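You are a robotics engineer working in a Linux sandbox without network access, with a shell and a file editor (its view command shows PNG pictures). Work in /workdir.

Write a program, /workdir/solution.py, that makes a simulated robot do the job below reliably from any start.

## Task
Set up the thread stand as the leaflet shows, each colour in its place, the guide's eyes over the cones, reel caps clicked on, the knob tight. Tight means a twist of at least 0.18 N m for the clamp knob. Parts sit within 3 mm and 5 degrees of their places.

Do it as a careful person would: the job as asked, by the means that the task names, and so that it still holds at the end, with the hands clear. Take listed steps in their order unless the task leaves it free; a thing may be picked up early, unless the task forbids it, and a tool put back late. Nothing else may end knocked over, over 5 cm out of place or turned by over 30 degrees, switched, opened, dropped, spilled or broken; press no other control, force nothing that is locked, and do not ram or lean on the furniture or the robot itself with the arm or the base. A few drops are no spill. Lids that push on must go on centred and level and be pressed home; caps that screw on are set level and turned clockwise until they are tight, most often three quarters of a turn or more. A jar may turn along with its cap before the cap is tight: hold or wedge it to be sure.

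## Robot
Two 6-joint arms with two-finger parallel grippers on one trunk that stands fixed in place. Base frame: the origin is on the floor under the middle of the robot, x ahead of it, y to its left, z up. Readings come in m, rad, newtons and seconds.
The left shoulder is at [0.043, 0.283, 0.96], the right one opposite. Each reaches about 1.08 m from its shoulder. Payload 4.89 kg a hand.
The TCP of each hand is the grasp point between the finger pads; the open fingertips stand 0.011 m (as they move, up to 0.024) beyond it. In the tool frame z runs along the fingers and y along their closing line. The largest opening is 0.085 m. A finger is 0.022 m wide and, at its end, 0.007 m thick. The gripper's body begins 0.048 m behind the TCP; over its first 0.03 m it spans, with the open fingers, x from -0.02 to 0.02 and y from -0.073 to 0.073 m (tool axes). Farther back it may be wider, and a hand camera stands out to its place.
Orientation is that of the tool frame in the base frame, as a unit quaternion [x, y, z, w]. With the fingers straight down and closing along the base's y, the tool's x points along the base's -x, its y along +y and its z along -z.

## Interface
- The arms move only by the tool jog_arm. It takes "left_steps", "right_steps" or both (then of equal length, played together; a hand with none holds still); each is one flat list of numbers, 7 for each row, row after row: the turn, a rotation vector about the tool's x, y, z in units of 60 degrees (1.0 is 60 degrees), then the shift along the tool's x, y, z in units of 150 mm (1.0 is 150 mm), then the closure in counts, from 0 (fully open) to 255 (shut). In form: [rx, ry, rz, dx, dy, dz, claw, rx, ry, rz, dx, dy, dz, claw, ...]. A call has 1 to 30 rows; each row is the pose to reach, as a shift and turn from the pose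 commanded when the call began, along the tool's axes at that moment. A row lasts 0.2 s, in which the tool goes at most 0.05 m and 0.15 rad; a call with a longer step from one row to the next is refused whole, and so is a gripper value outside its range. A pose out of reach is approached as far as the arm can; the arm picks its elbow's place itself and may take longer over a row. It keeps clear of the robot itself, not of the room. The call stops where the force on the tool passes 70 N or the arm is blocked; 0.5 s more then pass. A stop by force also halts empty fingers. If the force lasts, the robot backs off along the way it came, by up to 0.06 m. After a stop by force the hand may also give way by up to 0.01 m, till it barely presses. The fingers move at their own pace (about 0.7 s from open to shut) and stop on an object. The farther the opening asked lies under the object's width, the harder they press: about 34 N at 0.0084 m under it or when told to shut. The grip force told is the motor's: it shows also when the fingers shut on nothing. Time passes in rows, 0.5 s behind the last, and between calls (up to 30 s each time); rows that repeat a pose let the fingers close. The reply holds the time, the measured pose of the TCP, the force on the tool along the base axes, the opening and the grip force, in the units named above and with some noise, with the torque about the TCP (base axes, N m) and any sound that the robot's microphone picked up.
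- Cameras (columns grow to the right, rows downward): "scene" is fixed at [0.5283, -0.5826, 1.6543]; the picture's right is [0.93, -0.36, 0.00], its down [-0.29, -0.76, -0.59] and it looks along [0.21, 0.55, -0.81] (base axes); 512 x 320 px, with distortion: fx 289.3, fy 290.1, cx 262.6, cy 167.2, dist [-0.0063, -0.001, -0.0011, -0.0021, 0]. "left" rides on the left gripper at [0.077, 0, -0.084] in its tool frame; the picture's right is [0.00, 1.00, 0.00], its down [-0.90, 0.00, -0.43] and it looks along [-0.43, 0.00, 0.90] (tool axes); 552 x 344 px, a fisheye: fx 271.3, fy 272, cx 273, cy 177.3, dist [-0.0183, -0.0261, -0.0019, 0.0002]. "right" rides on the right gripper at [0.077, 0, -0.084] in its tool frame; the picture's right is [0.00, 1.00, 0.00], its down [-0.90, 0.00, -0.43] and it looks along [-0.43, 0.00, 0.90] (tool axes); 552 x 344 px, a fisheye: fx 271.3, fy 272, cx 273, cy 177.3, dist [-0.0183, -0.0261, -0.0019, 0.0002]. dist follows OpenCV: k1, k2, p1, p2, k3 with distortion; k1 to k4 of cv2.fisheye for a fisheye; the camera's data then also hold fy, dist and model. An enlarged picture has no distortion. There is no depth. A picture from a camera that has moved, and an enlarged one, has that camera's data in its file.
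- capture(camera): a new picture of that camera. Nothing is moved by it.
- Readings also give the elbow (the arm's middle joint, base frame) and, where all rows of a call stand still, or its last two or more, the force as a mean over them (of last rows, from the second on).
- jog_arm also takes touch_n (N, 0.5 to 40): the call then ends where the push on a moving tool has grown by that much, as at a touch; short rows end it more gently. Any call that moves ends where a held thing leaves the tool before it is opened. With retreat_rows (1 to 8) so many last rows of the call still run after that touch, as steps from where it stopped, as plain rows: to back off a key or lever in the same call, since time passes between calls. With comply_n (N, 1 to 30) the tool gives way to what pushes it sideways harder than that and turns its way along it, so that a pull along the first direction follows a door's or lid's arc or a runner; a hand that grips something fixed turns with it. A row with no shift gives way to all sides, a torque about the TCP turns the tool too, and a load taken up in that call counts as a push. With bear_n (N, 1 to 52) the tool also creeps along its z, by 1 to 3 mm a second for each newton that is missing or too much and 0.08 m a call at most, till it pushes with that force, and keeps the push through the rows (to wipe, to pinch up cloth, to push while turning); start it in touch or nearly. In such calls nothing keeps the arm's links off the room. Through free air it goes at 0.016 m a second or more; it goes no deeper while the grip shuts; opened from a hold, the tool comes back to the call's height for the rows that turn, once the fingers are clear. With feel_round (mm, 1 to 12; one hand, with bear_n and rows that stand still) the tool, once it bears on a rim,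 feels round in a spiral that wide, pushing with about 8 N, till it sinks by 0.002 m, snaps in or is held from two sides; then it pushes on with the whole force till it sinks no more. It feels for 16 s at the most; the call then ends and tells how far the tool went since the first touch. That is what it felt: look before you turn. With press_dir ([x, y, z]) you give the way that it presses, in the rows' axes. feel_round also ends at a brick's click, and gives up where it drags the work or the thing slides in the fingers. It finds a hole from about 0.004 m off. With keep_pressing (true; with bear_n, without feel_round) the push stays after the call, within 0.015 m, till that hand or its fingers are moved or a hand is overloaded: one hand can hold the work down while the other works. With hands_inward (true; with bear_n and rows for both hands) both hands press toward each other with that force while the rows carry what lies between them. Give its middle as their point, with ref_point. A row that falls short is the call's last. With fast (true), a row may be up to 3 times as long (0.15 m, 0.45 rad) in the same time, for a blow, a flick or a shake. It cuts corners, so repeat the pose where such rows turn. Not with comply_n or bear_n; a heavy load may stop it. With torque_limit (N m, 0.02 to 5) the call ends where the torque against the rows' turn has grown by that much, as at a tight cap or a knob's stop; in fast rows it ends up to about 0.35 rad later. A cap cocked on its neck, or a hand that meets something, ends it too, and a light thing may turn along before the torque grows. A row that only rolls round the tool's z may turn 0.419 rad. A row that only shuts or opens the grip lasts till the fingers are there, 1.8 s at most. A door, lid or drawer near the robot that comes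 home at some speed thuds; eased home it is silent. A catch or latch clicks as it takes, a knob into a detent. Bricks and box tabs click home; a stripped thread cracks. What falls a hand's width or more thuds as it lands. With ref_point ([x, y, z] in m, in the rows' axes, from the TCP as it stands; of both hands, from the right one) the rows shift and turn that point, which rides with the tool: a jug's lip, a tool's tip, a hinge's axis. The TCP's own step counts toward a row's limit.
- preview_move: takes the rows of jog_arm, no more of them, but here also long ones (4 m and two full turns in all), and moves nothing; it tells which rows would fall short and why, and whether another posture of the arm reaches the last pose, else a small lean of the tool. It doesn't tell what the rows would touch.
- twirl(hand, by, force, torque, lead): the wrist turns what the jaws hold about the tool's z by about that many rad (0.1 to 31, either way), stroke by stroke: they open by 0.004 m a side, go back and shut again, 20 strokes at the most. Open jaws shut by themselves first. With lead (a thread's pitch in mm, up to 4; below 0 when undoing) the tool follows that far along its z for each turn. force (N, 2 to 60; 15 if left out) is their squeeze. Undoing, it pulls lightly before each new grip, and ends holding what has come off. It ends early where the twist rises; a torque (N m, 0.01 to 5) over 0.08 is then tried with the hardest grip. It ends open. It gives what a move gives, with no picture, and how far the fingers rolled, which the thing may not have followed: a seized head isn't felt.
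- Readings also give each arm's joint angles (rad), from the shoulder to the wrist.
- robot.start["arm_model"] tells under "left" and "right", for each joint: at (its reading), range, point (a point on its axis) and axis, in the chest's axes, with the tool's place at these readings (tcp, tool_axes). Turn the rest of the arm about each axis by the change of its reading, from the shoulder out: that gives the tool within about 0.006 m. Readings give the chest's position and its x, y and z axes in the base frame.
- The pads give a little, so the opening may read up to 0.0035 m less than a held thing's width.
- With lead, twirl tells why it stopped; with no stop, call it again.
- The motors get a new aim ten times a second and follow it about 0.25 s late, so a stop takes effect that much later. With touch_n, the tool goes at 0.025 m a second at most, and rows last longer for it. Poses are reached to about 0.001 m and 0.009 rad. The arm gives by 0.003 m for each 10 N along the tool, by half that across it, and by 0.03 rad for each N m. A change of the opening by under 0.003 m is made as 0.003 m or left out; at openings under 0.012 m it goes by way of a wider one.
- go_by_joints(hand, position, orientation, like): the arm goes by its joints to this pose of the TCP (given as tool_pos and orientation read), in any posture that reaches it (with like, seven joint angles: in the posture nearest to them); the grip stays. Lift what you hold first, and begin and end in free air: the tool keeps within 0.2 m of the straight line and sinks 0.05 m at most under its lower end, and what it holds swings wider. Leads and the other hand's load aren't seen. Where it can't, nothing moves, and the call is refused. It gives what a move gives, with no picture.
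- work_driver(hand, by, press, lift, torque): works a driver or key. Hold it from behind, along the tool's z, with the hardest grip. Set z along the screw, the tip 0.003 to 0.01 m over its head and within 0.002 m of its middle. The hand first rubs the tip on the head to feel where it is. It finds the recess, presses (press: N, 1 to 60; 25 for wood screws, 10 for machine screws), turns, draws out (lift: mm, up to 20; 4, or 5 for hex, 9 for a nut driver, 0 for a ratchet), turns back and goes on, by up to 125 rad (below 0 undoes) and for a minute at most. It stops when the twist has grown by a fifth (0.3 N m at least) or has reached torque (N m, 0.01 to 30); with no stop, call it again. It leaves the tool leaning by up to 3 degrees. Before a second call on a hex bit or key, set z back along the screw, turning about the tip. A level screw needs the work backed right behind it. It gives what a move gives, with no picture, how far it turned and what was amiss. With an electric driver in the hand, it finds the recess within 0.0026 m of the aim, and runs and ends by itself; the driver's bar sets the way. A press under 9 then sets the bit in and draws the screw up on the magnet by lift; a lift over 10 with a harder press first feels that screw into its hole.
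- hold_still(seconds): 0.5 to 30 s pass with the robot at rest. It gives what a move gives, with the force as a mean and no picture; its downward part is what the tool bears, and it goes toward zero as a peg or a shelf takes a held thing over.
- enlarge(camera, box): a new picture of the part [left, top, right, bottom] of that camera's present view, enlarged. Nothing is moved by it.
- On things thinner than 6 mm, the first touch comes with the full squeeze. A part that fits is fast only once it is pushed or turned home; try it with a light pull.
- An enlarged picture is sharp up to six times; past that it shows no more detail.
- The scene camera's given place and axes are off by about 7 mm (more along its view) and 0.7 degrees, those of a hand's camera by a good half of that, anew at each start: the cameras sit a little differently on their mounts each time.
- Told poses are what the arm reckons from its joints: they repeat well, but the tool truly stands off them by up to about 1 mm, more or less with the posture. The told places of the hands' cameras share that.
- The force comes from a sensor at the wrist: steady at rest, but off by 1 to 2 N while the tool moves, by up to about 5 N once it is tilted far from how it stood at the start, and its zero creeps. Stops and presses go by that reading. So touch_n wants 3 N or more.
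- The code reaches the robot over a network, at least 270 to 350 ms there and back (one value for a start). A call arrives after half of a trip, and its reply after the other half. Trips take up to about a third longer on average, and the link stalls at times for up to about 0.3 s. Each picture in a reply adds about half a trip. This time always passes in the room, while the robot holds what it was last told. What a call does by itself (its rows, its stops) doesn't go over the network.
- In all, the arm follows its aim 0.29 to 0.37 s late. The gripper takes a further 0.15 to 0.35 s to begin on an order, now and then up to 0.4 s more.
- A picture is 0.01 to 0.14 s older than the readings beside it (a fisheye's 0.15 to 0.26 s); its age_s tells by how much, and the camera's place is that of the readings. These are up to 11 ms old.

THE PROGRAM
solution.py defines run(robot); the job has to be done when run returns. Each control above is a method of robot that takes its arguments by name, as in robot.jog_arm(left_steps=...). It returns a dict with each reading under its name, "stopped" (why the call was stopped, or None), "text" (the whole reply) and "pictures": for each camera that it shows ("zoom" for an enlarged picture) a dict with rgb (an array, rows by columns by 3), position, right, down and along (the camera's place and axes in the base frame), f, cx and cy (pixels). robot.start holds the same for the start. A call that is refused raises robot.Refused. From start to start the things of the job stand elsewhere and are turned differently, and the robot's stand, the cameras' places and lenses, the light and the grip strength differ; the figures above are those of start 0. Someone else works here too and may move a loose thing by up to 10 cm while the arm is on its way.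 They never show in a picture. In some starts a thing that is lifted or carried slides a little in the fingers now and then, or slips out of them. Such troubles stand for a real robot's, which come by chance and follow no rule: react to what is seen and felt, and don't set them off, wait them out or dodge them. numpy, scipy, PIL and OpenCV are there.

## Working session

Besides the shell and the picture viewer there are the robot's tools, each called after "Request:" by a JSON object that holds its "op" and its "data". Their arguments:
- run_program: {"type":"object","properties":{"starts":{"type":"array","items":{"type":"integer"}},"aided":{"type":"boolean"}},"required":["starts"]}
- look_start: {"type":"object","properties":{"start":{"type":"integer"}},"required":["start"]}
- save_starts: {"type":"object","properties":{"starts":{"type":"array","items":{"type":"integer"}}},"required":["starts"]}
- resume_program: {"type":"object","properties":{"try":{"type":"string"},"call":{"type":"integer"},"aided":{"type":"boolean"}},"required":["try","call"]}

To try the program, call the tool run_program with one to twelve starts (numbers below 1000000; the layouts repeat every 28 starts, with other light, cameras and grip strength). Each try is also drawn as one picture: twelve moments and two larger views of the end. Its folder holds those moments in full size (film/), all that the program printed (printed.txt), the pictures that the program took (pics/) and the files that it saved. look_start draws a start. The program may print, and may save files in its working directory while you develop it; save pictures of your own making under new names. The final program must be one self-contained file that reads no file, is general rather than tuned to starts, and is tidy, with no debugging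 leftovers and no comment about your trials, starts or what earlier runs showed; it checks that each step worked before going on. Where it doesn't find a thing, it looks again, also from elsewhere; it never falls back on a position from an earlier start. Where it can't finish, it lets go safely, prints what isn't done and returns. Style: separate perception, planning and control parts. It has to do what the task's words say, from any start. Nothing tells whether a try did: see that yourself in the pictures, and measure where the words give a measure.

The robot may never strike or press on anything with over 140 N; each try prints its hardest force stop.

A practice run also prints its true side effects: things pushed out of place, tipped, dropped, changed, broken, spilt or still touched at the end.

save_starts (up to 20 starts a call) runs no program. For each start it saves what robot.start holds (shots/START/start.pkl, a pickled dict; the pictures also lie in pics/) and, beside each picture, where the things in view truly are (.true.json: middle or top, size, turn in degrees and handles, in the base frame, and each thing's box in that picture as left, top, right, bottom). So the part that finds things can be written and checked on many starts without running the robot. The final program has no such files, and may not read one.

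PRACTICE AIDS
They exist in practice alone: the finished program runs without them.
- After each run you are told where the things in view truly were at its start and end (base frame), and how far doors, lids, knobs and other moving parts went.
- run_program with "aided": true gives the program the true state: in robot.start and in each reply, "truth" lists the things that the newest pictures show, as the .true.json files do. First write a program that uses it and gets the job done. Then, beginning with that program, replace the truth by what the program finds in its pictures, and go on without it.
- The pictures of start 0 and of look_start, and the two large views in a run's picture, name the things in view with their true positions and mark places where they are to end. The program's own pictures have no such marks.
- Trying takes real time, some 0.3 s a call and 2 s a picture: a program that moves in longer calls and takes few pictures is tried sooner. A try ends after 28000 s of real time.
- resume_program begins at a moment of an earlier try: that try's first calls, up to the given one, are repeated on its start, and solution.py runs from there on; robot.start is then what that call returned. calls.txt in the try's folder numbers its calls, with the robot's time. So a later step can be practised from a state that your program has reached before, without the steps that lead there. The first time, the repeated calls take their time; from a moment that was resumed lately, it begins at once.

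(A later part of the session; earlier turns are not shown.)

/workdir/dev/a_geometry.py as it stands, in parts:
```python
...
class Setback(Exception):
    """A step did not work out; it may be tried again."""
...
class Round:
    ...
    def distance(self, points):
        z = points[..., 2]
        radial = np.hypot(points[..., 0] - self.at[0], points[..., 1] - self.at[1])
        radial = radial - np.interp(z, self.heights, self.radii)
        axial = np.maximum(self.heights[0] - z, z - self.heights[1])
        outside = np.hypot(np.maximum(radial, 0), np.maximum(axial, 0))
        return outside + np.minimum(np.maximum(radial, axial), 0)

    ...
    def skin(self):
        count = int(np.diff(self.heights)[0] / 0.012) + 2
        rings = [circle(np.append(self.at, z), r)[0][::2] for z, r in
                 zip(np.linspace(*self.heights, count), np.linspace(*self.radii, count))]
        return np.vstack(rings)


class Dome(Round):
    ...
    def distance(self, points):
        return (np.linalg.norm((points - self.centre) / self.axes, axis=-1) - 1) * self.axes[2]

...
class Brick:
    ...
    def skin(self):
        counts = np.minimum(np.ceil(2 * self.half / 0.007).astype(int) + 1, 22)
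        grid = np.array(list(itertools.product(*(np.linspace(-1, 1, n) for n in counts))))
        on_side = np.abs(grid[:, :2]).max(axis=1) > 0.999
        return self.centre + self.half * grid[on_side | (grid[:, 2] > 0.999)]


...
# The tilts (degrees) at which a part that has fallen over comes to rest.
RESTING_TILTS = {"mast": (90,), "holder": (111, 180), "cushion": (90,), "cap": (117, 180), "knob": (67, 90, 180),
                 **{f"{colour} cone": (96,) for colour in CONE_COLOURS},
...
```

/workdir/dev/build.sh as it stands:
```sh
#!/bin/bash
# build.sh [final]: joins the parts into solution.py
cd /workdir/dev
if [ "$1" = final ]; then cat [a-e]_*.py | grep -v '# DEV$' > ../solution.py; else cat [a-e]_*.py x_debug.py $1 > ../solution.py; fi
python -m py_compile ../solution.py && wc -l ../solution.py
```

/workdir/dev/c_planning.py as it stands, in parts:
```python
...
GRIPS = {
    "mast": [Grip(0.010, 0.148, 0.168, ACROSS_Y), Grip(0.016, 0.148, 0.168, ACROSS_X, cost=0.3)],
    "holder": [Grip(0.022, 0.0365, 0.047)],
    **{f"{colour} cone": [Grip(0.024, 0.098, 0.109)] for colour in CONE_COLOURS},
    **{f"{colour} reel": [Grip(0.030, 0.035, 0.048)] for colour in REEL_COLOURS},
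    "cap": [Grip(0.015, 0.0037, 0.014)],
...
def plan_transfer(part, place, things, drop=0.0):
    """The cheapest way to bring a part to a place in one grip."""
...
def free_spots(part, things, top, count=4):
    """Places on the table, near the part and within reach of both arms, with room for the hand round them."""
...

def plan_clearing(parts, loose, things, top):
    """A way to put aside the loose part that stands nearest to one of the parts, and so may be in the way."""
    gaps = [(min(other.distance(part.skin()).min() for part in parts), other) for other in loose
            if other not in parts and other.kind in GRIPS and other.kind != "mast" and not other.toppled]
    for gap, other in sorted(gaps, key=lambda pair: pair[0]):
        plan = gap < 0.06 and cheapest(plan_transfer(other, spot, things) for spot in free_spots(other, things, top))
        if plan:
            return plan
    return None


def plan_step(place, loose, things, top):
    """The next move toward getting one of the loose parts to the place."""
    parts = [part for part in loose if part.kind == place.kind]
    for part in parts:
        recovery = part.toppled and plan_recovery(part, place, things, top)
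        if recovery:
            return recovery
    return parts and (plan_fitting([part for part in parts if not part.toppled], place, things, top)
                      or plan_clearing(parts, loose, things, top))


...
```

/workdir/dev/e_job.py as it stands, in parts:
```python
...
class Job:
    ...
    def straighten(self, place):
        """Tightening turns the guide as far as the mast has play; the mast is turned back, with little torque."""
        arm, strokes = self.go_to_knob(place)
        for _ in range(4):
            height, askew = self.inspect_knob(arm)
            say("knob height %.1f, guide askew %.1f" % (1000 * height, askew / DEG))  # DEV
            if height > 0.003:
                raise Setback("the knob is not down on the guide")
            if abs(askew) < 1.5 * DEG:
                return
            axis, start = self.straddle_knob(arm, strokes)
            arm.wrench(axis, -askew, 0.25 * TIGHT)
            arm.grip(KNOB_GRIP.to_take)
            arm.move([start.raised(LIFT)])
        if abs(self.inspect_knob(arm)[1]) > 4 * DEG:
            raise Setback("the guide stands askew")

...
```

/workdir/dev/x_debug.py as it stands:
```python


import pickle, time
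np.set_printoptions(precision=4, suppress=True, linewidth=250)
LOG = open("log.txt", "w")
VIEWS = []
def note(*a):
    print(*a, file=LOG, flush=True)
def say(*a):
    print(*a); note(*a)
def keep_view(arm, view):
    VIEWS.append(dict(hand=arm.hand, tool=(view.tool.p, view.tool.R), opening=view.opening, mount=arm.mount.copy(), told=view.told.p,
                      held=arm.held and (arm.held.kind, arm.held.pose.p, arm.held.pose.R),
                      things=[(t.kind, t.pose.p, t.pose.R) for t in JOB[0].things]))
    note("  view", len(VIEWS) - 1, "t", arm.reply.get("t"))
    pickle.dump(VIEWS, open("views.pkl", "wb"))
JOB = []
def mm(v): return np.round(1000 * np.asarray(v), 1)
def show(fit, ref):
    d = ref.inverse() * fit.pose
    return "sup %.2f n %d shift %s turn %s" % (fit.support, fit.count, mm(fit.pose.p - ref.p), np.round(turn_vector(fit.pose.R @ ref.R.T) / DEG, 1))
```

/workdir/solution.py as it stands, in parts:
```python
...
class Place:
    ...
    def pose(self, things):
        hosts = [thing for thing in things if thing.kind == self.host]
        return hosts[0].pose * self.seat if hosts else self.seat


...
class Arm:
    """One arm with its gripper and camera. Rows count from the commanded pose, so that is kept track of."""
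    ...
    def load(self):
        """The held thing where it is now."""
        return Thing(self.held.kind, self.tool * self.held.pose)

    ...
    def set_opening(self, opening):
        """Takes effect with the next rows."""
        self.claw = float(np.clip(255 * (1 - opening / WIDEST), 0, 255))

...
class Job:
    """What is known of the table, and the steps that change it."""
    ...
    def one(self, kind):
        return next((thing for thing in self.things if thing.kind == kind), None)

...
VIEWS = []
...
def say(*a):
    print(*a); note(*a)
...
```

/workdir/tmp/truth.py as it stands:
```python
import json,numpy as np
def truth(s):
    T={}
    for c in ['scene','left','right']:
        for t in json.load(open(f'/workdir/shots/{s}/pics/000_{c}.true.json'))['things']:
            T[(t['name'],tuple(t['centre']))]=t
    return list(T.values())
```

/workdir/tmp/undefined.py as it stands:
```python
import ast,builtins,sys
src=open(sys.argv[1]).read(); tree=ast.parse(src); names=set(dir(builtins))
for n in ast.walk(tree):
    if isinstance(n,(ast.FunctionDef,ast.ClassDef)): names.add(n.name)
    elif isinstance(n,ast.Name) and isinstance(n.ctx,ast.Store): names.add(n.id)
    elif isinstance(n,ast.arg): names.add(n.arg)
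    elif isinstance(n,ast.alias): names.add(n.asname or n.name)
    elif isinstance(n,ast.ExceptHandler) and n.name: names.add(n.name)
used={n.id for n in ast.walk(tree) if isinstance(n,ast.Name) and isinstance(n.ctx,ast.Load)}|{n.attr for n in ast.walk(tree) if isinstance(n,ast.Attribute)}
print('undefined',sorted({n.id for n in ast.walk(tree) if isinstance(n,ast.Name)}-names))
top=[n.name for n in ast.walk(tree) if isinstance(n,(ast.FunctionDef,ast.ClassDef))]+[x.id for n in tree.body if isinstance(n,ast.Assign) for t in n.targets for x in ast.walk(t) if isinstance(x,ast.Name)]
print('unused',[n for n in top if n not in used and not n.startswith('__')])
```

```bash
cd /workdir && sed -n 300,566p dev/b_perception.py; cat tmp/t21.py; cat dev/off.py
```

```text
        for edges in outlines:
            edges.match(base.pose, min(pixels, 4))
        x, support = adjust(0.6 * pixels)
    return support


# How each kind shows from above: its colour, the height and the half sizes of that patch.
PATCHES = {
    "base": ("teal", PLATE_TOP, (0.14, 0.078)), "leaflet": ("white", 0.0, (0.21, 0.025)),
    "block": ("tan", 0.028, (0.04, 0.035)), "guide": ("white", 0.012, (0.105, 0.01)),
    "holder": ("white", 0.004, 0.028), "cushion": ("pink", 0.027, 0.018),
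    "cap": ("black", 0.004, 0.014), "knob": ("black", 0.018, 0.014),
    **{f"{colour} cone": (colour, 0.04, 0.026) for colour in CONE_COLOURS},
    **{f"{colour} reel": (colour, 0.015, 0.012) for colour in REEL_COLOURS},
}
CELL = 0.004
GRID = np.stack(np.meshgrid(np.arange(0.35, 1.4, CELL), np.arange(-0.85, 0.85, CELL), indexing="ij"), axis=-1)
LYING_FLAT = [0.01, 0.01, 0.0007, 0, 0, 0.1]


def map_of(colour, height, views, known=()):
    """The table seen from above: in what share of the views a cell, at that height, has the colour."""
    cells = np.dstack([GRID, np.full(GRID.shape[:2], TABLE_HEIGHT + height)])
    votes = voters = 0
    for view in views:
        pixels, free = view.project(cells), view.unexplained(known, 2) if known else view.open_to_view()
        votes = votes + view.sample(view.colour(colour) * free, pixels)
        voters = voters + view.sample(free, pixels)
    return votes / np.maximum(voters, 1)


def table_top(views):
    """1 in the cells of the table's top."""
    wooden = cv2.morphologyEx(np.uint8(map_of("wood", 0, views) > 0.45), cv2.MORPH_OPEN, np.ones((5, 5)))
    top = np.zeros(wooden.shape, np.float32)
    if wooden.any():
        cv2.fillConvexPoly(top, cv2.convexHull(cv2.findNonZero(wooden)), 1)
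    return top


def patch_kernel(half, yaw, border=0.012):
    """Rewards the colour within the patch and, less so, its absence round it."""
    cells = int((np.linalg.norm(half) + 1.5 * border) / CELL) + 1
    axis = np.arange(-cells, cells + 1) * CELL
    points = np.stack(np.meshgrid(axis, axis, indexing="ij"), axis=-1) @ yaw_turn(yaw)[:2, :2]
    outside = box_distance(np.abs(points) - half) if np.ndim(half) else np.linalg.norm(points, axis=-1) - half
    patch, round_it = outside < 0, (outside > 0.002) & (outside < border)
    return np.float32(patch / patch.sum() - 0.6 * round_it / round_it.sum())


def candidates(kind, views, region, count):
    """Rough poses at which the kind's patch of colour shows, best first, with their scores."""
    colour, height, half = PATCHES[kind]
    shown = map_of(colour, height, views) * region
    yaws = np.arange(-180, 0, 4) * DEG if np.ndim(half) else [0.0]
    scores = np.array([cv2.filter2D(shown, -1, patch_kernel(half, yaw), borderType=cv2.BORDER_CONSTANT)
                       for yaw in yaws])
    best = scores.max(axis=0)
    for _ in range(count):
        cell = np.unravel_index(best.argmax(), best.shape)
        if best[cell] < 0.15:
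            return
        pose = Pose([*GRID[cell], TABLE_HEIGHT], yaw_turn(yaws[scores[:, cell[0], cell[1]].argmax()]))
        if kind == "leaflet":
            pose = pose * Pose([0, -half[1], 0.002], turn([np.pi / 2 - LEAFLET_LEAN, 0, 0]))
        yield pose, float(best[cell])
        best[np.linalg.norm(GRID - GRID[cell], axis=-1) < max(np.min(half), 0.022)] = 0


def settle(kind, pose, views, others, reach=0.012):
    """Fits a thing that stands on the table near a rough pose, trying each way round."""
    if not np.ndim(PATCHES[kind][2]):
        return fit_pose(Thing(kind, pose), views, others, LYING_FLAT[:5] + [0], reach)
    ways = {"base": (0, 180), "guide": (0, 180), "block": (0, 90)}.get(kind, (0,))
    sweep = np.linspace(-1, 1, 7) * (15 if kind == "block" else 4.5) * DEG
    fits = [fit_pose(Thing(kind, Pose(pose.p, yaw_turn(way * DEG) @ pose.R)), views, others, LYING_FLAT,
                     reach, sweep) for way in ways]
    return max(fits, key=lambda fit: fit.support)


EXPECTED = {"leaflet": 1, "base": 1, "block": 1, "mast": 1, "guide": 1, "red cone": 1, "yellow cone": 1,
            "blue cone": 1, "green reel": 1, "purple reel": 1, "holder": 3, "cushion": 1, "knob": 1, "cap": 2}
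HOST_SPREADS = {"base": [0.001, 0.001, 0.0007, 0, 0, 0.004], "mast": [0.0007, 0.0007, 0.0005, 0.012, 0.012, 0.02],
                "guide": [0.002, 0.002, 0.001, 0.01, 0.01, 0.03]}


def least_support(kind):
    """What a fit needs to be believed; wooden things stand out little from the table."""
    return {"block": 0.42, "cushion": 0.5, "mast": 0.5}.get(kind, 0.6)


def overlaps(thing, others):
    return any(other.distance(thing.skin()).min() < -0.004 or thing.distance(other.skin()).min() < -0.004
               for other in others if np.linalg.norm(other.pose.p - thing.pose.p) < 0.3)


def find(kind, count, views, known, region):
    """Up to `count` things of that kind on the table, apart from the known things."""
    ranked = []
    for pose, score in candidates(kind, views, region, 12 if kind == "leaflet" else count + 3):
        fit = settle(kind, pose, views, known, 0.03 if kind == "leaflet" else 0.012)
        if fit.support > least_support(kind) and score > 0.25:
            ranked.append((fit.support + 0.5 * score, Thing(kind, fit.pose)))
    found = []
    for _, thing in sorted(ranked, key=lambda pair: -pair[0]):
        if len(found) < count and not overlaps(thing, known + found):
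            found.append(thing)
    return found


def find_base(views, region, former=None, mounted=()):
    """The base, whichever way round; what was mounted on the former one has moved along with it."""
    ranked = []
    for (pose, _), way in itertools.product(candidates("base", views, region, 1), (0, np.pi)):
        base = Thing("base", Pose(pose.p, yaw_turn(way) @ pose.R))
        riders = [Thing(thing.kind, base.pose * former.pose.inverse() * thing.pose) for thing in mounted]
        fits = [base_in_view(base, view, riders) for view in views]
        if former:
            base.pose = max(fits, key=lambda fit: fit.support * fit.count).pose
            base.pose = Pose([*base.pose.p[:2], former.pose.p[2]], yaw_turn(base.pose.yaw))
        ranked.append((sum(fit.support for fit in fits), way, base))
    return max(ranked)[2] if ranked else None


# How a part that has fallen over shows: its colour, the middle of that along its axis, its height and its area.
FALLEN = {"mast": ("white", 0.1, 0.008, 0.003), "guide": ("white", 0.007, 0.01, 0.004),
          "holder": ("white", 0.016, 0.018, 0.0018), "cushion": ("pink", 0.027, 0.022, 0.0006),
          "cap": ("black", 0.005, 0.008, 0.0004), "knob": ("black", 0.014, 0.012, 0.0005),
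          **{f"{colour} cone": (colour, 0.05, 0.028, 0.004) for colour in CONE_COLOURS},
          **{f"{colour} reel": (colour, 0.0275, 0.016, 0.001) for colour in REEL_COLOURS}}


def traces(kind, views, known, region):
    """Patches that may be such a part, however it lies, likeliest first: poses whose x runs along them."""
    colour, _, height, area = FALLEN[kind]
    shown = map_of(colour, height, views, [thing for thing in known if thing.kind != "base"]) * region
    count, labels = cv2.connectedComponents(cv2.morphologyEx(np.uint8(shown > 0.55), cv2.MORPH_OPEN, np.ones((2, 2))))
    ranked = []
    for label in range(1, count):
        cells = GRID[labels == label] - CELL / 2
        mismatch = abs(np.log(len(cells) * CELL ** 2 / area))
        if mismatch < 1.7:
            x, y = np.linalg.eigh(np.cov(cells.T))[1][:, 1]
            ranked.append((mismatch, Pose([*cells.mean(axis=0), TABLE_HEIGHT + height], yaw_turn(np.arctan2(y, x)))))
    return [pose for _, pose in sorted(ranked, key=lambda pair: pair[0])]


def resting_ways(kind, heading):
    """The ways in which a part may be turned that lies along a heading, or any way if it is not long."""
    long = kind.endswith(("cone", "mast", "guide"))
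    yaws = heading + np.arange(0, 360, 180 if long else 20) * DEG
    ways = [yaw_turn(yaw) for yaw in yaws[:{"guide": 2, "mast": 0}.get(kind, 1)]]
    for tilt in RESTING_TILTS.get(kind, ()):
        rolls = (0, np.pi / 2) if kind == "mast" else (0,)
        ways += [yaw_turn(yaw) @ turn([0, tilt * DEG, 0]) @ yaw_turn(roll)
                 for yaw in yaws[:1 if tilt == 180 else None] for roll in rolls]
    return ways


def locate_fallen(kind, trace, views, others):
    """Fits a part at a trace in each way that it may lie, on the table or on the base; gives the best fit."""
    on_base = any(thing.kind == "base" and thing.distance(np.array([[*trace.p[:2], TABLE_HEIGHT + 0.007]]))[0] < 0
                  for thing in others)
    fits = []
    for axes in resting_ways(kind, trace.yaw):
        thing = Thing(kind, resting(kind, axes, FALLEN[kind][1] * UP, trace.p, TABLE_HEIGHT + on_base * PLATE_TOP))
        turns = kind == "guide" or 0.1 < thing.pose.tilt < 3
        fits.append(fit_pose(thing, views, others, LYING_FLAT[:5] + [0.1 * turns], 0.016,
                             np.arange(-3, 4) * 3 * DEG if turns else (0.0,), Pose(trace.p)))
    note("   ways", sorted([(round(f.support, 2), f.count, round(f.pose.tilt / DEG)) for f in fits])[::-1][:6])  # DEV
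    best = max(fits, key=lambda fit: fit.support * fit.count ** 0.15)
    if best.support > 0.85:
        return best
    propped = fit_pose(Thing(kind, best.pose), views, others, [0.005] * 3 + [0.1] * 3, frame=Pose(trace.p))
    return propped if propped.support > best.support + 0.08 else best


def locate_mast(pose, views, others):
    """The mast that stands near a pose; its edges tell which way round it is."""
    fits = [fit_pose(Thing("mast", pose * Pose(R=yaw_turn(way))), views, others,
                     [0.003, 0.003, 0.001, 0.005, 0.005, 0.03], 0.006) for way in (0, np.pi / 2)]
    return fits[1] if fits[1].support > fits[0].support + 0.08 else fits[0]


def locate_loose(thing, views, others):
    """Fits a thing again that should still be where it was."""
    others = [other for other in others if other is not thing]
    if thing.kind == "mast" and thing.pose.tilt < 0.3:
        return locate_mast(thing.pose, views, others)
    turns = thing.kind in ("base", "block", "guide", "leaflet") or thing.pose.tilt > 0.3
    return fit_pose(thing, views, others, LYING_FLAT[:5] + [0.05 * turns], 0.008)


def locate_held(held, view, others, height_known=False):
    """Fits the thing between the fingers. It may have sunk or, less likely, slid aside or swung on the pads."""
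    pads = Pose(view.tool.apply([0, 0, 0.015]), yaw_turn(azimuth_of(view.tool)) @ turn([np.pi / 2, 0, 0]))
    expected, squash = view.tool * held.pose, 0.03 * (held.kind not in PERIODS)

    def fitted(sink, swing, spread, reach=0.0, yaws=(0.0,)):
        thing = Thing(held.kind, expected.nudged([0, -sink, 0, 0, 0, swing], pads))
        return fit_pose(thing, [view], others, [*spread[:2], 0.0005, 0.006, 0.006, spread[2]], reach, yaws, pads, squash)

    def merit(fit):
        slide = pads.inverse() * fit.pose * expected.inverse() * pads
        aside, upward, _ = slide.p
        return (fit.support - abs(aside) / 0.05 - abs(slide.yaw) / (140 * DEG)
                - abs(upward) / (0.03 if height_known or upward > 0 else 0.15))

    firm = fitted(0.0, 0.0, (0.0007, 0.0005, 0.008))
    if merit(firm) > 0.9:
        return firm
    fits = [fitted(sink, 0.0, (0.0004, 0.0015, 0.004)) for sink in np.arange(1, 5) * 0.0025]
    fits += [fitted(0.0, swing * DEG, (0.0015, 0.003, 0.03), 0.009, np.array([-2, 0, 2]) * DEG)
             for swing in (-12, -6, 0, 6, 12) if firm.count >= 28]
    moved = max(fits, key=merit)
    return moved if merit(moved) > merit(firm) + 0.04 else firm


def slide_along_sight(pose, tool, height):
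    """A pose moved along the camera's line of sight, where a picture tells least, till it is that much higher."""
    sight = pose.p - tool.apply(CAMERA_PLACE)
    return pose.shifted(sight * np.sign(height) * max(abs(height) - 0.001, 0) / sight[2])


def locate_seated(thing, rise, view, others):
    """Fits a part that should be on its seat, but may be stuck up to `rise` over it."""
    spread = [0.0008, 0.0008, 0.003, 0.02, 0.02, 0.03 * (thing.kind in HOST_SPREADS)]
    best = fit_pose(thing, [view], others, spread)
    if best.support < 0.8:
        for height in np.arange(0.002, rise + 0.004, 0.004):
            fit = fit_pose(Thing(thing.kind, thing.pose.raised(height)), [view], others, spread, 0.002)
            best = fit if fit.support > best.support + 0.05 else best
    return best


def strangers(view, things, place, top, radius=0.13):
    """The area of the largest coloured patch on the table near a place that no known thing accounts for."""
    unexplained = view.unexplained(things, int(0.008 / view.pixel_size(place)))
    coloured = np.max([view.colour(name) for name in COLOURS if name not in ("wood", "tan", "black")], axis=0)
    cells = view.project(np.dstack([GRID, np.full(top.shape, TABLE_HEIGHT)]))
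    near = (np.linalg.norm(GRID - place[:2], axis=-1) < radius) * cv2.erode(top, np.ones((9, 9)))
    patches = np.uint8(view.sample(coloured * unexplained, cells) * near > 0.5)
    count, _, sizes, _ = cv2.connectedComponentsWithStats(patches)
    return sizes[1:, cv2.CC_STAT_AREA].max() * CELL ** 2 if count > 1 else 0.0


# Where the leaflet's drawings show the cones and the reels, pin by pin, and how large a spot is read.
CONE_DRAWINGS = [([(0.133, 0.222), (0.152, 0.219), (0.170, 0.216)], (0.004, 0.010)),
                 ([(-0.047, 0.046), (-0.024, 0.042), (-0.002, 0.038)], (0.004, 0.009)),
                 ([(0.086, 0.050), (0.126, 0.050), (0.165, 0.050)], (0.011, 0.011))]
REEL_DRAWINGS = [([(-0.161, 0.136), (-0.140, 0.134)], (0.006, 0.008))]


def read_colours(leaflet, views, colours, drawings):
    """The colours in the order of their pins, or None if the pictures leave doubt."""
    spot = np.stack(np.meshgrid(np.linspace(-1, 1, 9), np.linspace(-1, 1, 9), [0.0]), axis=-1)[:, :, 0]
    shares = np.zeros((len(colours), len(colours)))
    for view, (places, half) in itertools.product(views, drawings):
        for pin, place in enumerate(places):
            pixels = view.project(leaflet.pose.apply(spot * (*half, 0) + (*place, 0)))
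            for i, colour in enumerate(colours):
                shares[pin, i] += view.sample(view.colour(colour) * view.open_to_view(), pixels).mean()
    orders = sorted((-shares[range(len(colours)), order].sum(), order)
                    for order in itertools.permutations(range(len(colours))))
    note("leaflet", shares.round(2).tolist())  # DEV
    return [colours[i] for i in orders[0][1]] if orders[1][0] - orders[0][0] > 0.3 else None
exec(open('/workdir/dev/off.py').read())
rng=np.random.default_rng(int(sys.argv[1])); top=np.float32((GRID[...,0]>.57)&(GRID[...,0]<1.28)&(GRID[...,1]>-.63)&(GRID[...,1]<.67))
places=assembly_places(CONE_COLOURS,REEL_COLOURS)
def lean(t): return np.arcsin(-t.R[2,0])/DEG
for it in range(int(sys.argv[2])):
    s=rng.integers(28); T=layout(s); n=rng.choice([0,1,4,7,9,9,11,13,13]); place=places[n]
    for p in places[:n]:
        t=[t for t in T if t.kind==p.kind and not hasattr(t,'m')][0]; t.pose=p.pose([x for x in T if x is not t]); t.m=1
    part=[t for t in T if t.kind==place.kind and not hasattr(t,'m')][0]; home=part.pose.p; oth=[t for t in T if t is not part]
    while 1:
        ways=[w for w in resting_ways(part.kind,rng.uniform(0,7))if w[2,2]<.9]; tl=rng.choice(RESTING_TILTS[part.kind]); ways=[w for w in ways if abs(np.arccos(np.clip(w[2,2],-1,1))/DEG-tl)<1]
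        part.pose=resting(part.kind,ways[rng.integers(len(ways))],BOUNDS[part.kind].centre,home+rng.normal(0,.07,3),.74)
        if part.skin()[:,0].min()>.57 and abs(part.middle[1])<.6 and min(o.distance(part.skin()).min() for o in oth)>0: break
    gap=min(o.distance(part.skin()).min() for o in oth)
    line_=f'{s:2d} {part.kind:11s} tilt {part.pose.tilt/DEG:3.0f} at {part.middle[0]:.2f} {part.middle[1]:5.2f} gap {gap*1e3:2.0f}:'; t0=time.time()
    for step in range(5):
        plan=plan_step(place,[t for t in T if not hasattr(t,'m') and (t is part or t.kind!=part.kind)],T,top)
        if not plan: line_+=' NONE'; break
        if plan.part is not part: line_+=' clear '+plan.part.kind; plan.part.pose=plan.place.seat; continue
        Q=plan.place.pose(T); line_+=f' [{plan.hand[0]} c{plan.cost:.0f} {lean(part.pose*plan.take):.0f}>{lean(Q*plan.put):.0f} t{Q.tilt/DEG:.0f} d{(Thing(part.kind,Q).skin()[:,2].min()-.74)*1e3:.0f}]'
        if Q.tilt<45*DEG: break
        part.pose=Q
    print(line_,'%.0fs'%(time.time()-t0),flush=True)
"""offline helpers"""
import sys,glob,json,re,time,pickle
sys.path.insert(0,'/workdir/tmp')
from truth import truth
for f in sorted(glob.glob('/workdir/dev/[a-e]_*.py')): exec(compile(open(f).read(),f,'exec'))
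np.set_printoptions(precision=4,suppress=True,linewidth=170)
CAM_R=np.array([[0,1,0],[-0.9029,0,-0.4299],[-0.4299,0,0.9029]]).T
def load(f,mount=None,opening=0.085):
    j=json.load(open(f[:-4]+'.json')); j['rgb']=cv2.imread(f)[:,:,::-1]
    v=View(j,None,opening,np.zeros(6) if mount is None else mount); v.tool=v.told*Pose(CAMERA_PLACE,CAM_R).inverse(); v.name=f
    return v
NAMES={'thread stand base':'base','cone holder':'holder','red overlock cone':'red cone','yellow overlock cone':'yellow cone','blue overlock cone':'blue cone','green cotton reel':'green reel','purple cotton reel':'purple reel','pin cushion':'cushion','guide mast':'mast','thread guide':'guide','reel cap':'cap','clamp knob':'knob'}
def true_things(s):
    out=[]
    for t in truth(s%28):
        if t['name'] not in NAMES: continue
        k=NAMES[t['name']]; P=Pose([*t['centre'][:2],t['foot_top_z'][0]],yaw_turn(t['yaw']*DEG))
        if k=='guide': P=P*Pose([0,0.0235,0])
        out.append(Thing(k,P))
        if k=='mast': out.append(Thing('block',P.raised(-0.006)))
    return out
def draw(view,things,others=None,scale=2,crop=None):
    im=(view.rgb[:,:,::-1]*255).astype(np.uint8).copy()
    im[view.open_to_view()<0.5,0]=90
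    im=cv2.resize(im,None,fx=scale,fy=scale,interpolation=cv2.INTER_CUBIC)
    for t in things:
        e=EdgeSet.of_thing(view,t,[o for o in (others if others is not None else things) if o is not t])
        if not len(e): continue
        e.match(t.pose,2.5); ok=(e.found>0.5)&(np.abs(e.misfit(t.pose))<1.5)
        for u,o in zip(e.projected(t.pose)[0],ok):
            cv2.circle(im,tuple(np.round(((u+0.5)*scale-0.5)*8).astype(int)),int(5*scale),(0,255,0) if o else (0,0,255),-1,cv2.LINE_AA,3)
    return im
def sheet(ims,cols,f='/workdir/tmp/g.png'):
    ims=list(ims)
    while len(ims)%cols: ims.append(ims[0]*0)
    cv2.imwrite(f,np.vstack([np.hstack(ims[i:i+cols]) for i in range(0,len(ims),cols)]))
def survey_views(d):
    F=sorted(glob.glob(d+'/pics/*zoom.png')); m={h:np.zeros(6) for h in HANDS}
    return [load(f,m['right' if i in(1,3) else 'left']) for i,f in enumerate(F)],m

def calviews(d):
    s=int(d.split('start')[1]); vs,m=survey_views(d); M,p,R=pickle.load(open(f'/workdir/tmp/cal{s}.pkl','rb'))
    for h in HANDS: m[h][:]=M[h]
    return s,vs
def layout(s):
    T=true_things(s); L=pickle.load(open('/workdir/tmp/leaflets.pkl','rb'))
    T.append(Thing('leaflet',Pose(*L[s]) if s in L else Pose([1.04,0.03,0.742],yaw_turn(-np.pi/2)@turn([np.pi/3,0,0]))))
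    return T
def runviews(d):
    F=sorted(glob.glob(d+'/pics/*zoom.png')); V=pickle.load(open(d+'/views.pkl','rb')); out=[]
    F=F[len(F)-len(V):] if len(F)>len(V) else F
    for f,r in zip(F,V):
        v=load(f,r['mount'].copy(),r['opening']); v.tool=Pose(*r['tool']); v.hand=r['hand']
        v.things=[Thing(k,Pose(p,R)) for k,p,R in r['things']]
        v.held=r['held'] and Thing(r['held'][0],Pose(*r['held'][1:])); out.append(v)
    return out
def note(*a): pass
def say(*a): pass
```

```bash
cd /workdir && python - <<'E'
import re
p='dev/a_geometry.py'; s=open(p).read()
s=s.replace('"holder": (111, 180), "cushion"','"holder": (111,), "cushion"'); open(p,'w').write(s)
p='dev/c_planning.py'; s=open(p).read()
old=s[s.index('def plan_clearing'):s.index('def plan_step')]
new='''def plan_clearing(parts, loose, things, top):
    """A way to put aside the loose part that stands nearest to one of the parts, and so may be in the way."""
    gaps = [(min(other.distance(part.skin()).min() for part in parts), other) for other in loose
            if other not in parts and other.kind in GRIPS and other.kind != "mast" and not other.toppled]
    for gap, other in sorted(gaps, key=lambda pair: pair[0]):
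        for spot in free_spots(other, things, top) if gap < 0.045 else ():
            plan = plan_transfer(other, spot, things)
            if plan:
                return plan
    return None


'''
s=s.replace(old,new); open(p,'w').write(s)
p='dev/e_job.py'; s=open(p).read()
s=s.replace("if height > 0.003:\n                raise Setback(\"the knob is not down","if height > 0.004:\n                raise Setback(\"the knob is not down")
open(p,'w').write(s)
E
cat tmp/t6.py | head -30; (timeout 560 python tmp/t21.py 1 22 > tmp/o1.txt 2>&1 &  timeout 560 python tmp/t21.py 2 22 > tmp/o2.txt 2>&1; wait); cat tmp/o1.txt tmp/o2.txt
```

```text
exec(open('/workdir/dev/off.py').read())
top=np.float32((GRID[...,0]>.58)&(GRID[...,0]<1.25)&(np.abs(GRID[...,1])<.62))
for s in range(int(sys.argv[1]),int(sys.argv[2])):
    T=layout(s); done=set(); out=[]; t0=time.time()
    for place in assembly_places(CONE_COLOURS,REEL_COLOURS):
        for k in range(3):
            parts=[t for t in T if t.kind==place.kind and t not in done]; loose=[t for t in T if t not in done]
            p=plan_step(place,loose,T,top)
            lean=p and np.arcsin(-p.take.R[2,0])/DEG
            if not p or p.cost>3.2 or p.drop or p.place is not place: out.append('%s:%s'%(place.kind[:3],'NONE' if not p else '%s%d/%.1f%s%s'%(p.hand[0].upper(),round(lean),p.cost,'d'*bool(p.drop),'' if p.place is place else '>'+str(np.round(p.place.seat.p[:2],2)))))
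            part=p.part if p else parts[0]; part.pose=(p.place if p else place).pose(T)
            if not p or p.place is place: break
        done.add(part)
    k=plan_strokes(part,T)
    print(s,' '.join(out),'| strokes',k and '%s lean %.0f sweep %.0f'%(k.hand,np.arcsin(-k.tool.R[2,0])/DEG,k.sweep/DEG),'%.0fs'%(time.time()-t0),flush=True)
13 cap         tilt 117 at 1.04 -0.26 gap 57: [r c9 23>-53 t40 d0] 1s
23 cap         tilt 117 at 0.62 -0.19 gap 30: [r c4 -45>32 t40 d1] 1s
10 green reel  tilt  90 at 1.00 -0.44 gap 140: [r c8 -33>52 t3 d0] 2s
 7 holder      tilt 111 at 0.69  0.44 gap  9: [l c8 50>-25 t36 d0] 0s
27 cap         tilt 180 at 0.97 -0.31 gap 49: [r c7 -30>33 t117 d0] [r c4 -40>37 t40 d2] 14s
24 cap         tilt 117 at 0.77 -0.38 gap 50: [r c4 -30>47 t40 d1] 1s
 9 knob        tilt 180 at 0.98 -0.46 gap 226: [r c9 30>-50 t100 d0] [r c5 45>-53 t2 d0] 16s
14 mast        tilt  90 at 0.78 -0.11 gap  7: [r c7 -0>-0 t90 d0] [r c5 -40>50 t0 d14] 10s
16 knob        tilt 180 at 0.87 -0.23 gap 44: [r c9 35>-45 t100 d0] [l c4 45>-53 t2 d0] 19s
24 holder      tilt 111 at 0.99 -0.12 gap 36: [r c8 -9>-9 t111 d0] [r c4 30>-45 t36 d0] 4s
 1 cushion     tilt  90 at 0.71 -0.22 gap 60: [r c3 -35>35 t20 d0] 1s
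17 red cone    tilt  96 at 0.86  0.26 gap 83: [l c6 -0>0 t96 d0] [l c4 -40>53 t3 d0] 2s
 2 cap         tilt 180 at 0.83 -0.51 gap 102: [r c7 -30>33 t117 d0] [r c4 -45>32 t40 d1] 48s
15 holder      tilt 111 at 0.68  0.08 gap 44: [r c4 -25>50 t36 d0] 0s
21 holder      tilt 111 at 1.00  0.06 gap  9: [l c8 23>-51 t36 d0] 1s
11 cap         tilt 117 at 0.78 -0.29 gap 36: [r c4 45>-32 t40 d1] 1s
25 cap         tilt 180 at 0.79 -0.50 gap 144: [r c7 -30>33 t117 d0] [l c4 -45>32 t40 d1] 35s
21 green reel  tilt  90 at 0.97 -0.36 gap 131: [r c3 40>-47 t3 d0] 1s
15 holder      tilt 111 at 0.70  0.06 gap 25: [l c4 -20>55 t36 d0] 0s
14 knob        tilt  90 at 0.94 -0.15 gap 86: [r c7 -20>-10 t100 d0] [r c4 45>-53 t2 d0] 16s
27 knob        tilt  67 at 0.68 -0.23 gap 68: [r c2 30>-37 t0 d0] 2s
 5 cap         tilt 117 at 0.95 -0.20 gap 72: [r c6 -10>-10 t117 d0] [l c4 45>-32 t40 d1] 6s
23 red cone    tilt  96 at 0.74  0.16 gap 50: [l c4 45>-48 t3 d0] 1s
 4 holder      tilt 111 at 0.84  0.22 gap 37: [l c4 -25>50 t36 d0] 1s
 9 green reel  tilt  90 at 0.69 -0.52 gap 181: [r c3 -40>47 t3 d0] 1s
24 red cone    tilt  96 at 0.69  0.19 gap 17: [l c4 45>-48 t3 d0] 1s
19 cap         tilt 180 at 0.59 -0.14 gap 139: [r c7 -30>33 t117 d0] [r c4 -45>32 t40 d1] 32s
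12 cap         tilt 117 at 0.89 -0.18 gap  9: clear cushion NONE 3s
 1 holder      tilt 111 at 0.69  0.15 gap 12: [l c8 10>10 t111 d0] [r c4 -30>45 t36 d0] 2s
 1 red cone    tilt  96 at 0.82  0.38 gap  7: [l c6 -0>-0 t96 d0] [r c4 -40>53 t3 d0] 2s
15 cap         tilt 180 at 1.08 -0.25 gap 34: NONE 6s
14 knob        tilt 180 at 0.86 -0.15 gap 47: [r c9 30>-50 t100 d0] [r c4 -50>50 t0 d0] 18s
 2 mast        tilt  90 at 1.00 -0.35 gap 25: [r c8 35>-55 t0 d14] 0s
 3 cushion     tilt  90 at 0.89 -0.47 gap 132: [r c4 15>-55 t20 d0] 0s
24 knob        tilt  90 at 0.64 -0.40 gap 200: [r c4 -40>50 t0 d0] 1s
 7 cap         tilt 180 at 0.72 -0.36 gap 33: [r c7 -30>33 t117 d0] [r c4 -45>32 t40 d1] 44s
23 knob        tilt  67 at 0.81 -0.27 gap 35: [r c2 30>-37 t0 d0] 2s
 3 cushion     tilt  90 at 0.79 -0.32 gap  3: [r c5 50>-30 t10 d0] 2s
15 mast        tilt  90 at 0.83 -0.34 gap  5: clear cushion clear cap NONE 12s
14 knob        tilt  90 at 0.91 -0.17 gap 87: [r c4 5>28 t67 d0] [r c2 -25>42 t0 d0] 2s
14 cap         tilt 117 at 0.67 -0.27 gap 78: [r c4 45>-32 t40 d1] 1s
10 cap         tilt 180 at 0.67 -0.27 gap 37: [r c7 -30>33 t117 d0] [r c4 -45>32 t40 d1] 29s
19 holder      tilt 111 at 0.76  0.50 gap 75: [l c4 -25>50 t36 d0] 0s
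 0 holder      tilt 111 at 0.88  0.36 gap 31: [l c7 30>-45 t36 d0] 0s
```

```bash
cd /workdir && grep -n "left the tool\|SETBACK" -B2 -A2 runs/015_start32/log.txt | cut -c1-260 | head -50; cat > dev/x_exp4.py <<'E'


_follow, _take, _survey = Arm.follow, Job.take, Job.survey
DROP = {"kinds": None, "rows": None, "rng": None}
TRUTHS = []
def survey(self):
    places = _survey(self)
    seed = int(1e4 * abs(self.one("base").pose.p[0])) + SEED
    rng = DROP["rng"] = np.random.default_rng(seed)
    DROP["kinds"] = list(rng.choice(KINDS, COUNT, replace=False))
    say("will drop", [str(k) for k in DROP["kinds"]])
    return places
def take(self, plan):
    _take(self, plan)
    if plan.part.kind in DROP["kinds"] and not plan.part.toppled:
        DROP["kinds"].remove(plan.part.kind)
        DROP["rows"] = DROP["rng"].uniform(0.05, 0.8)
def follow(self, poses, free=True, **options):
    if self.held and DROP["rows"] is not None and len(poses) > 5:
        share, DROP["rows"] = DROP["rows"], None
        _follow(self, poses[:max(1, int(share * len(poses)))], free)
        say("DROP", self.held.kind, "share %.2f" % share, self.load.pose.p)
        self.set_opening(self.opening + 0.012); _follow(self, [self.aim] * 3, False)
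        self.set_opening(0); _follow(self, [self.aim], False)
        r = self.robot.capture(camera="scene"); T = r.get("truth") or []
        if isinstance(T, dict): T = T.get("things", T)
        TRUTHS.append((self.held.kind, len(VIEWS), T)); pickle.dump(TRUTHS, open("truths.pkl", "wb"))
        for t in T:
            if t.get("tilt", 0) > 8: say("   lies:", t["name"], t["centre"], t["tilt"])
        return "the held thing left the tool"
    return _follow(self, poses, free, **options)
Arm.follow, Job.take, Job.survey = follow, take, survey
KINDS = ["mast", "holder", "red cone", "blue cone", "green reel", "cap", "cushion", "guide", "knob"]
COUNT, SEED = 4, 0
E
dev/build.sh x_exp4.py && python tmp/undefined.py solution.py
```

```text
167-refit yellow cone sup 0.99 n 124 shift [ 0.4 -0.4 -0.6] turn [0. 0. 0.]
168-strangers 944.0
169:SETBACK something has been moved
170-  jog left 5 {}  t 228.6 p [1.0422 0.3232 0.9406] off [-0.1  0.   0.1] F [-0.8 -0.5 -1.3] M [ 0.06 -0.2   0.  ] open 0.0402 []
171-  jog left 19 {}  t 233.4 p [0.6549 0.1402 1.1874] off [-0.1342  0.2     0.2769] F [-0.2 -0.3 -0.2] M [ 0.05 -0.01  0.01] open 0.0850 []
--
205-  jog left 2 {'touch_n': 4.5}  t 264.6 p [1.0432 0.3219 0.8643] off [ 0.0154 -0.2638 -0.1111] F [-1.  -0.8 -0.4] M [ 0.08 -0.16  0.09] open 0.0398 []
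206-  jog left 1 {}  t 266.4 p [1.0432 0.3219 0.8641] off [ 0.0154 -0.2638 -0.3111] F [-1.  -1.  -0.6] M [ 0.08 -0.18  0.1 ] open 0.0242 []
207:  jog left 4 {} stopped in row 4 (left hand): the held thing left the tool; the commanded pose is now the measured one t 268.4 p [1.0433 0.3222 0.8848] off [0.1154 0.0362 0.3889] F [-0.4 -0.6 -1.2] M [ 0.07 -0.14  0.02] open 0.0000 []
208:SETBACK the left arm was stopped: stopped in row 4 (left hand): the held thing left the tool; the commanded pose is now the measured one
209-  jog left 5 {}  t 270.4 p [1.0431 0.3223 0.9247] off [-0.2  0.1 -0.1] F [-0.7 -0.5 -1.4] M [ 0.06 -0.2   0.02] open 0.0000 []
210-  jog left 19 {}  t 275.4 p [0.6547 0.1395 1.1869] off [-0.3342 -0.5    -0.2231] F [-0.1 -0.5 -0.5] M [ 0.08 -0.02  0.01] open 0.0850 []
--
455-  jog left 1 {}  t 613.7 p [ 0.7092 -0.0338  0.7675] off [0.4681 0.6671 0.1843] F [-1.  -0.4  1.9] M [ 0.22 -0.12  0.1 ] open 0.0179 []
456-  jog left 4 {}  t 615.5 p [ 0.7089 -0.0345  0.7875] off [ 0.1681 -0.0329  0.1843] F [-0.8 -0.2  0.9] M [ 0.16 -0.1   0.05] open 0.0179 []
457:  jog left 13 {} stopped in row 6 (left hand): the held thing left the tool; the commanded pose is now the measured one t 617.7 p [ 0.7279 -0.0279  0.9138] off [-152.9095  -58.3148  -87.0893] F [ 0.  -0.4  1.7] M [ 0.17 -0.01 -0.01] open 0.0000 ['heard: th
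458:SETBACK the left arm was stopped: stopped in row 6 (left hand): the held thing left the tool; the commanded pose is now the measured one
459-  jog left 5 {}  t 619.7 p [ 0.7278 -0.0277  0.9539] off [-0.1  0.2  0.1] F [-0.1 -0.4  1. ] M [ 0.14 -0.01 -0.01] open 0.0000 []
460-  jog left 19 {}  t 624.5 p [0.6546 0.1399 1.1871] off [-0.4342 -0.1    -0.0231] F [-0.4 -0.1 -0.8] M [ 0.03 -0.09 -0.03] open 0.0850 []
2228 ../solution.py
undefined []
unused ['run']
```

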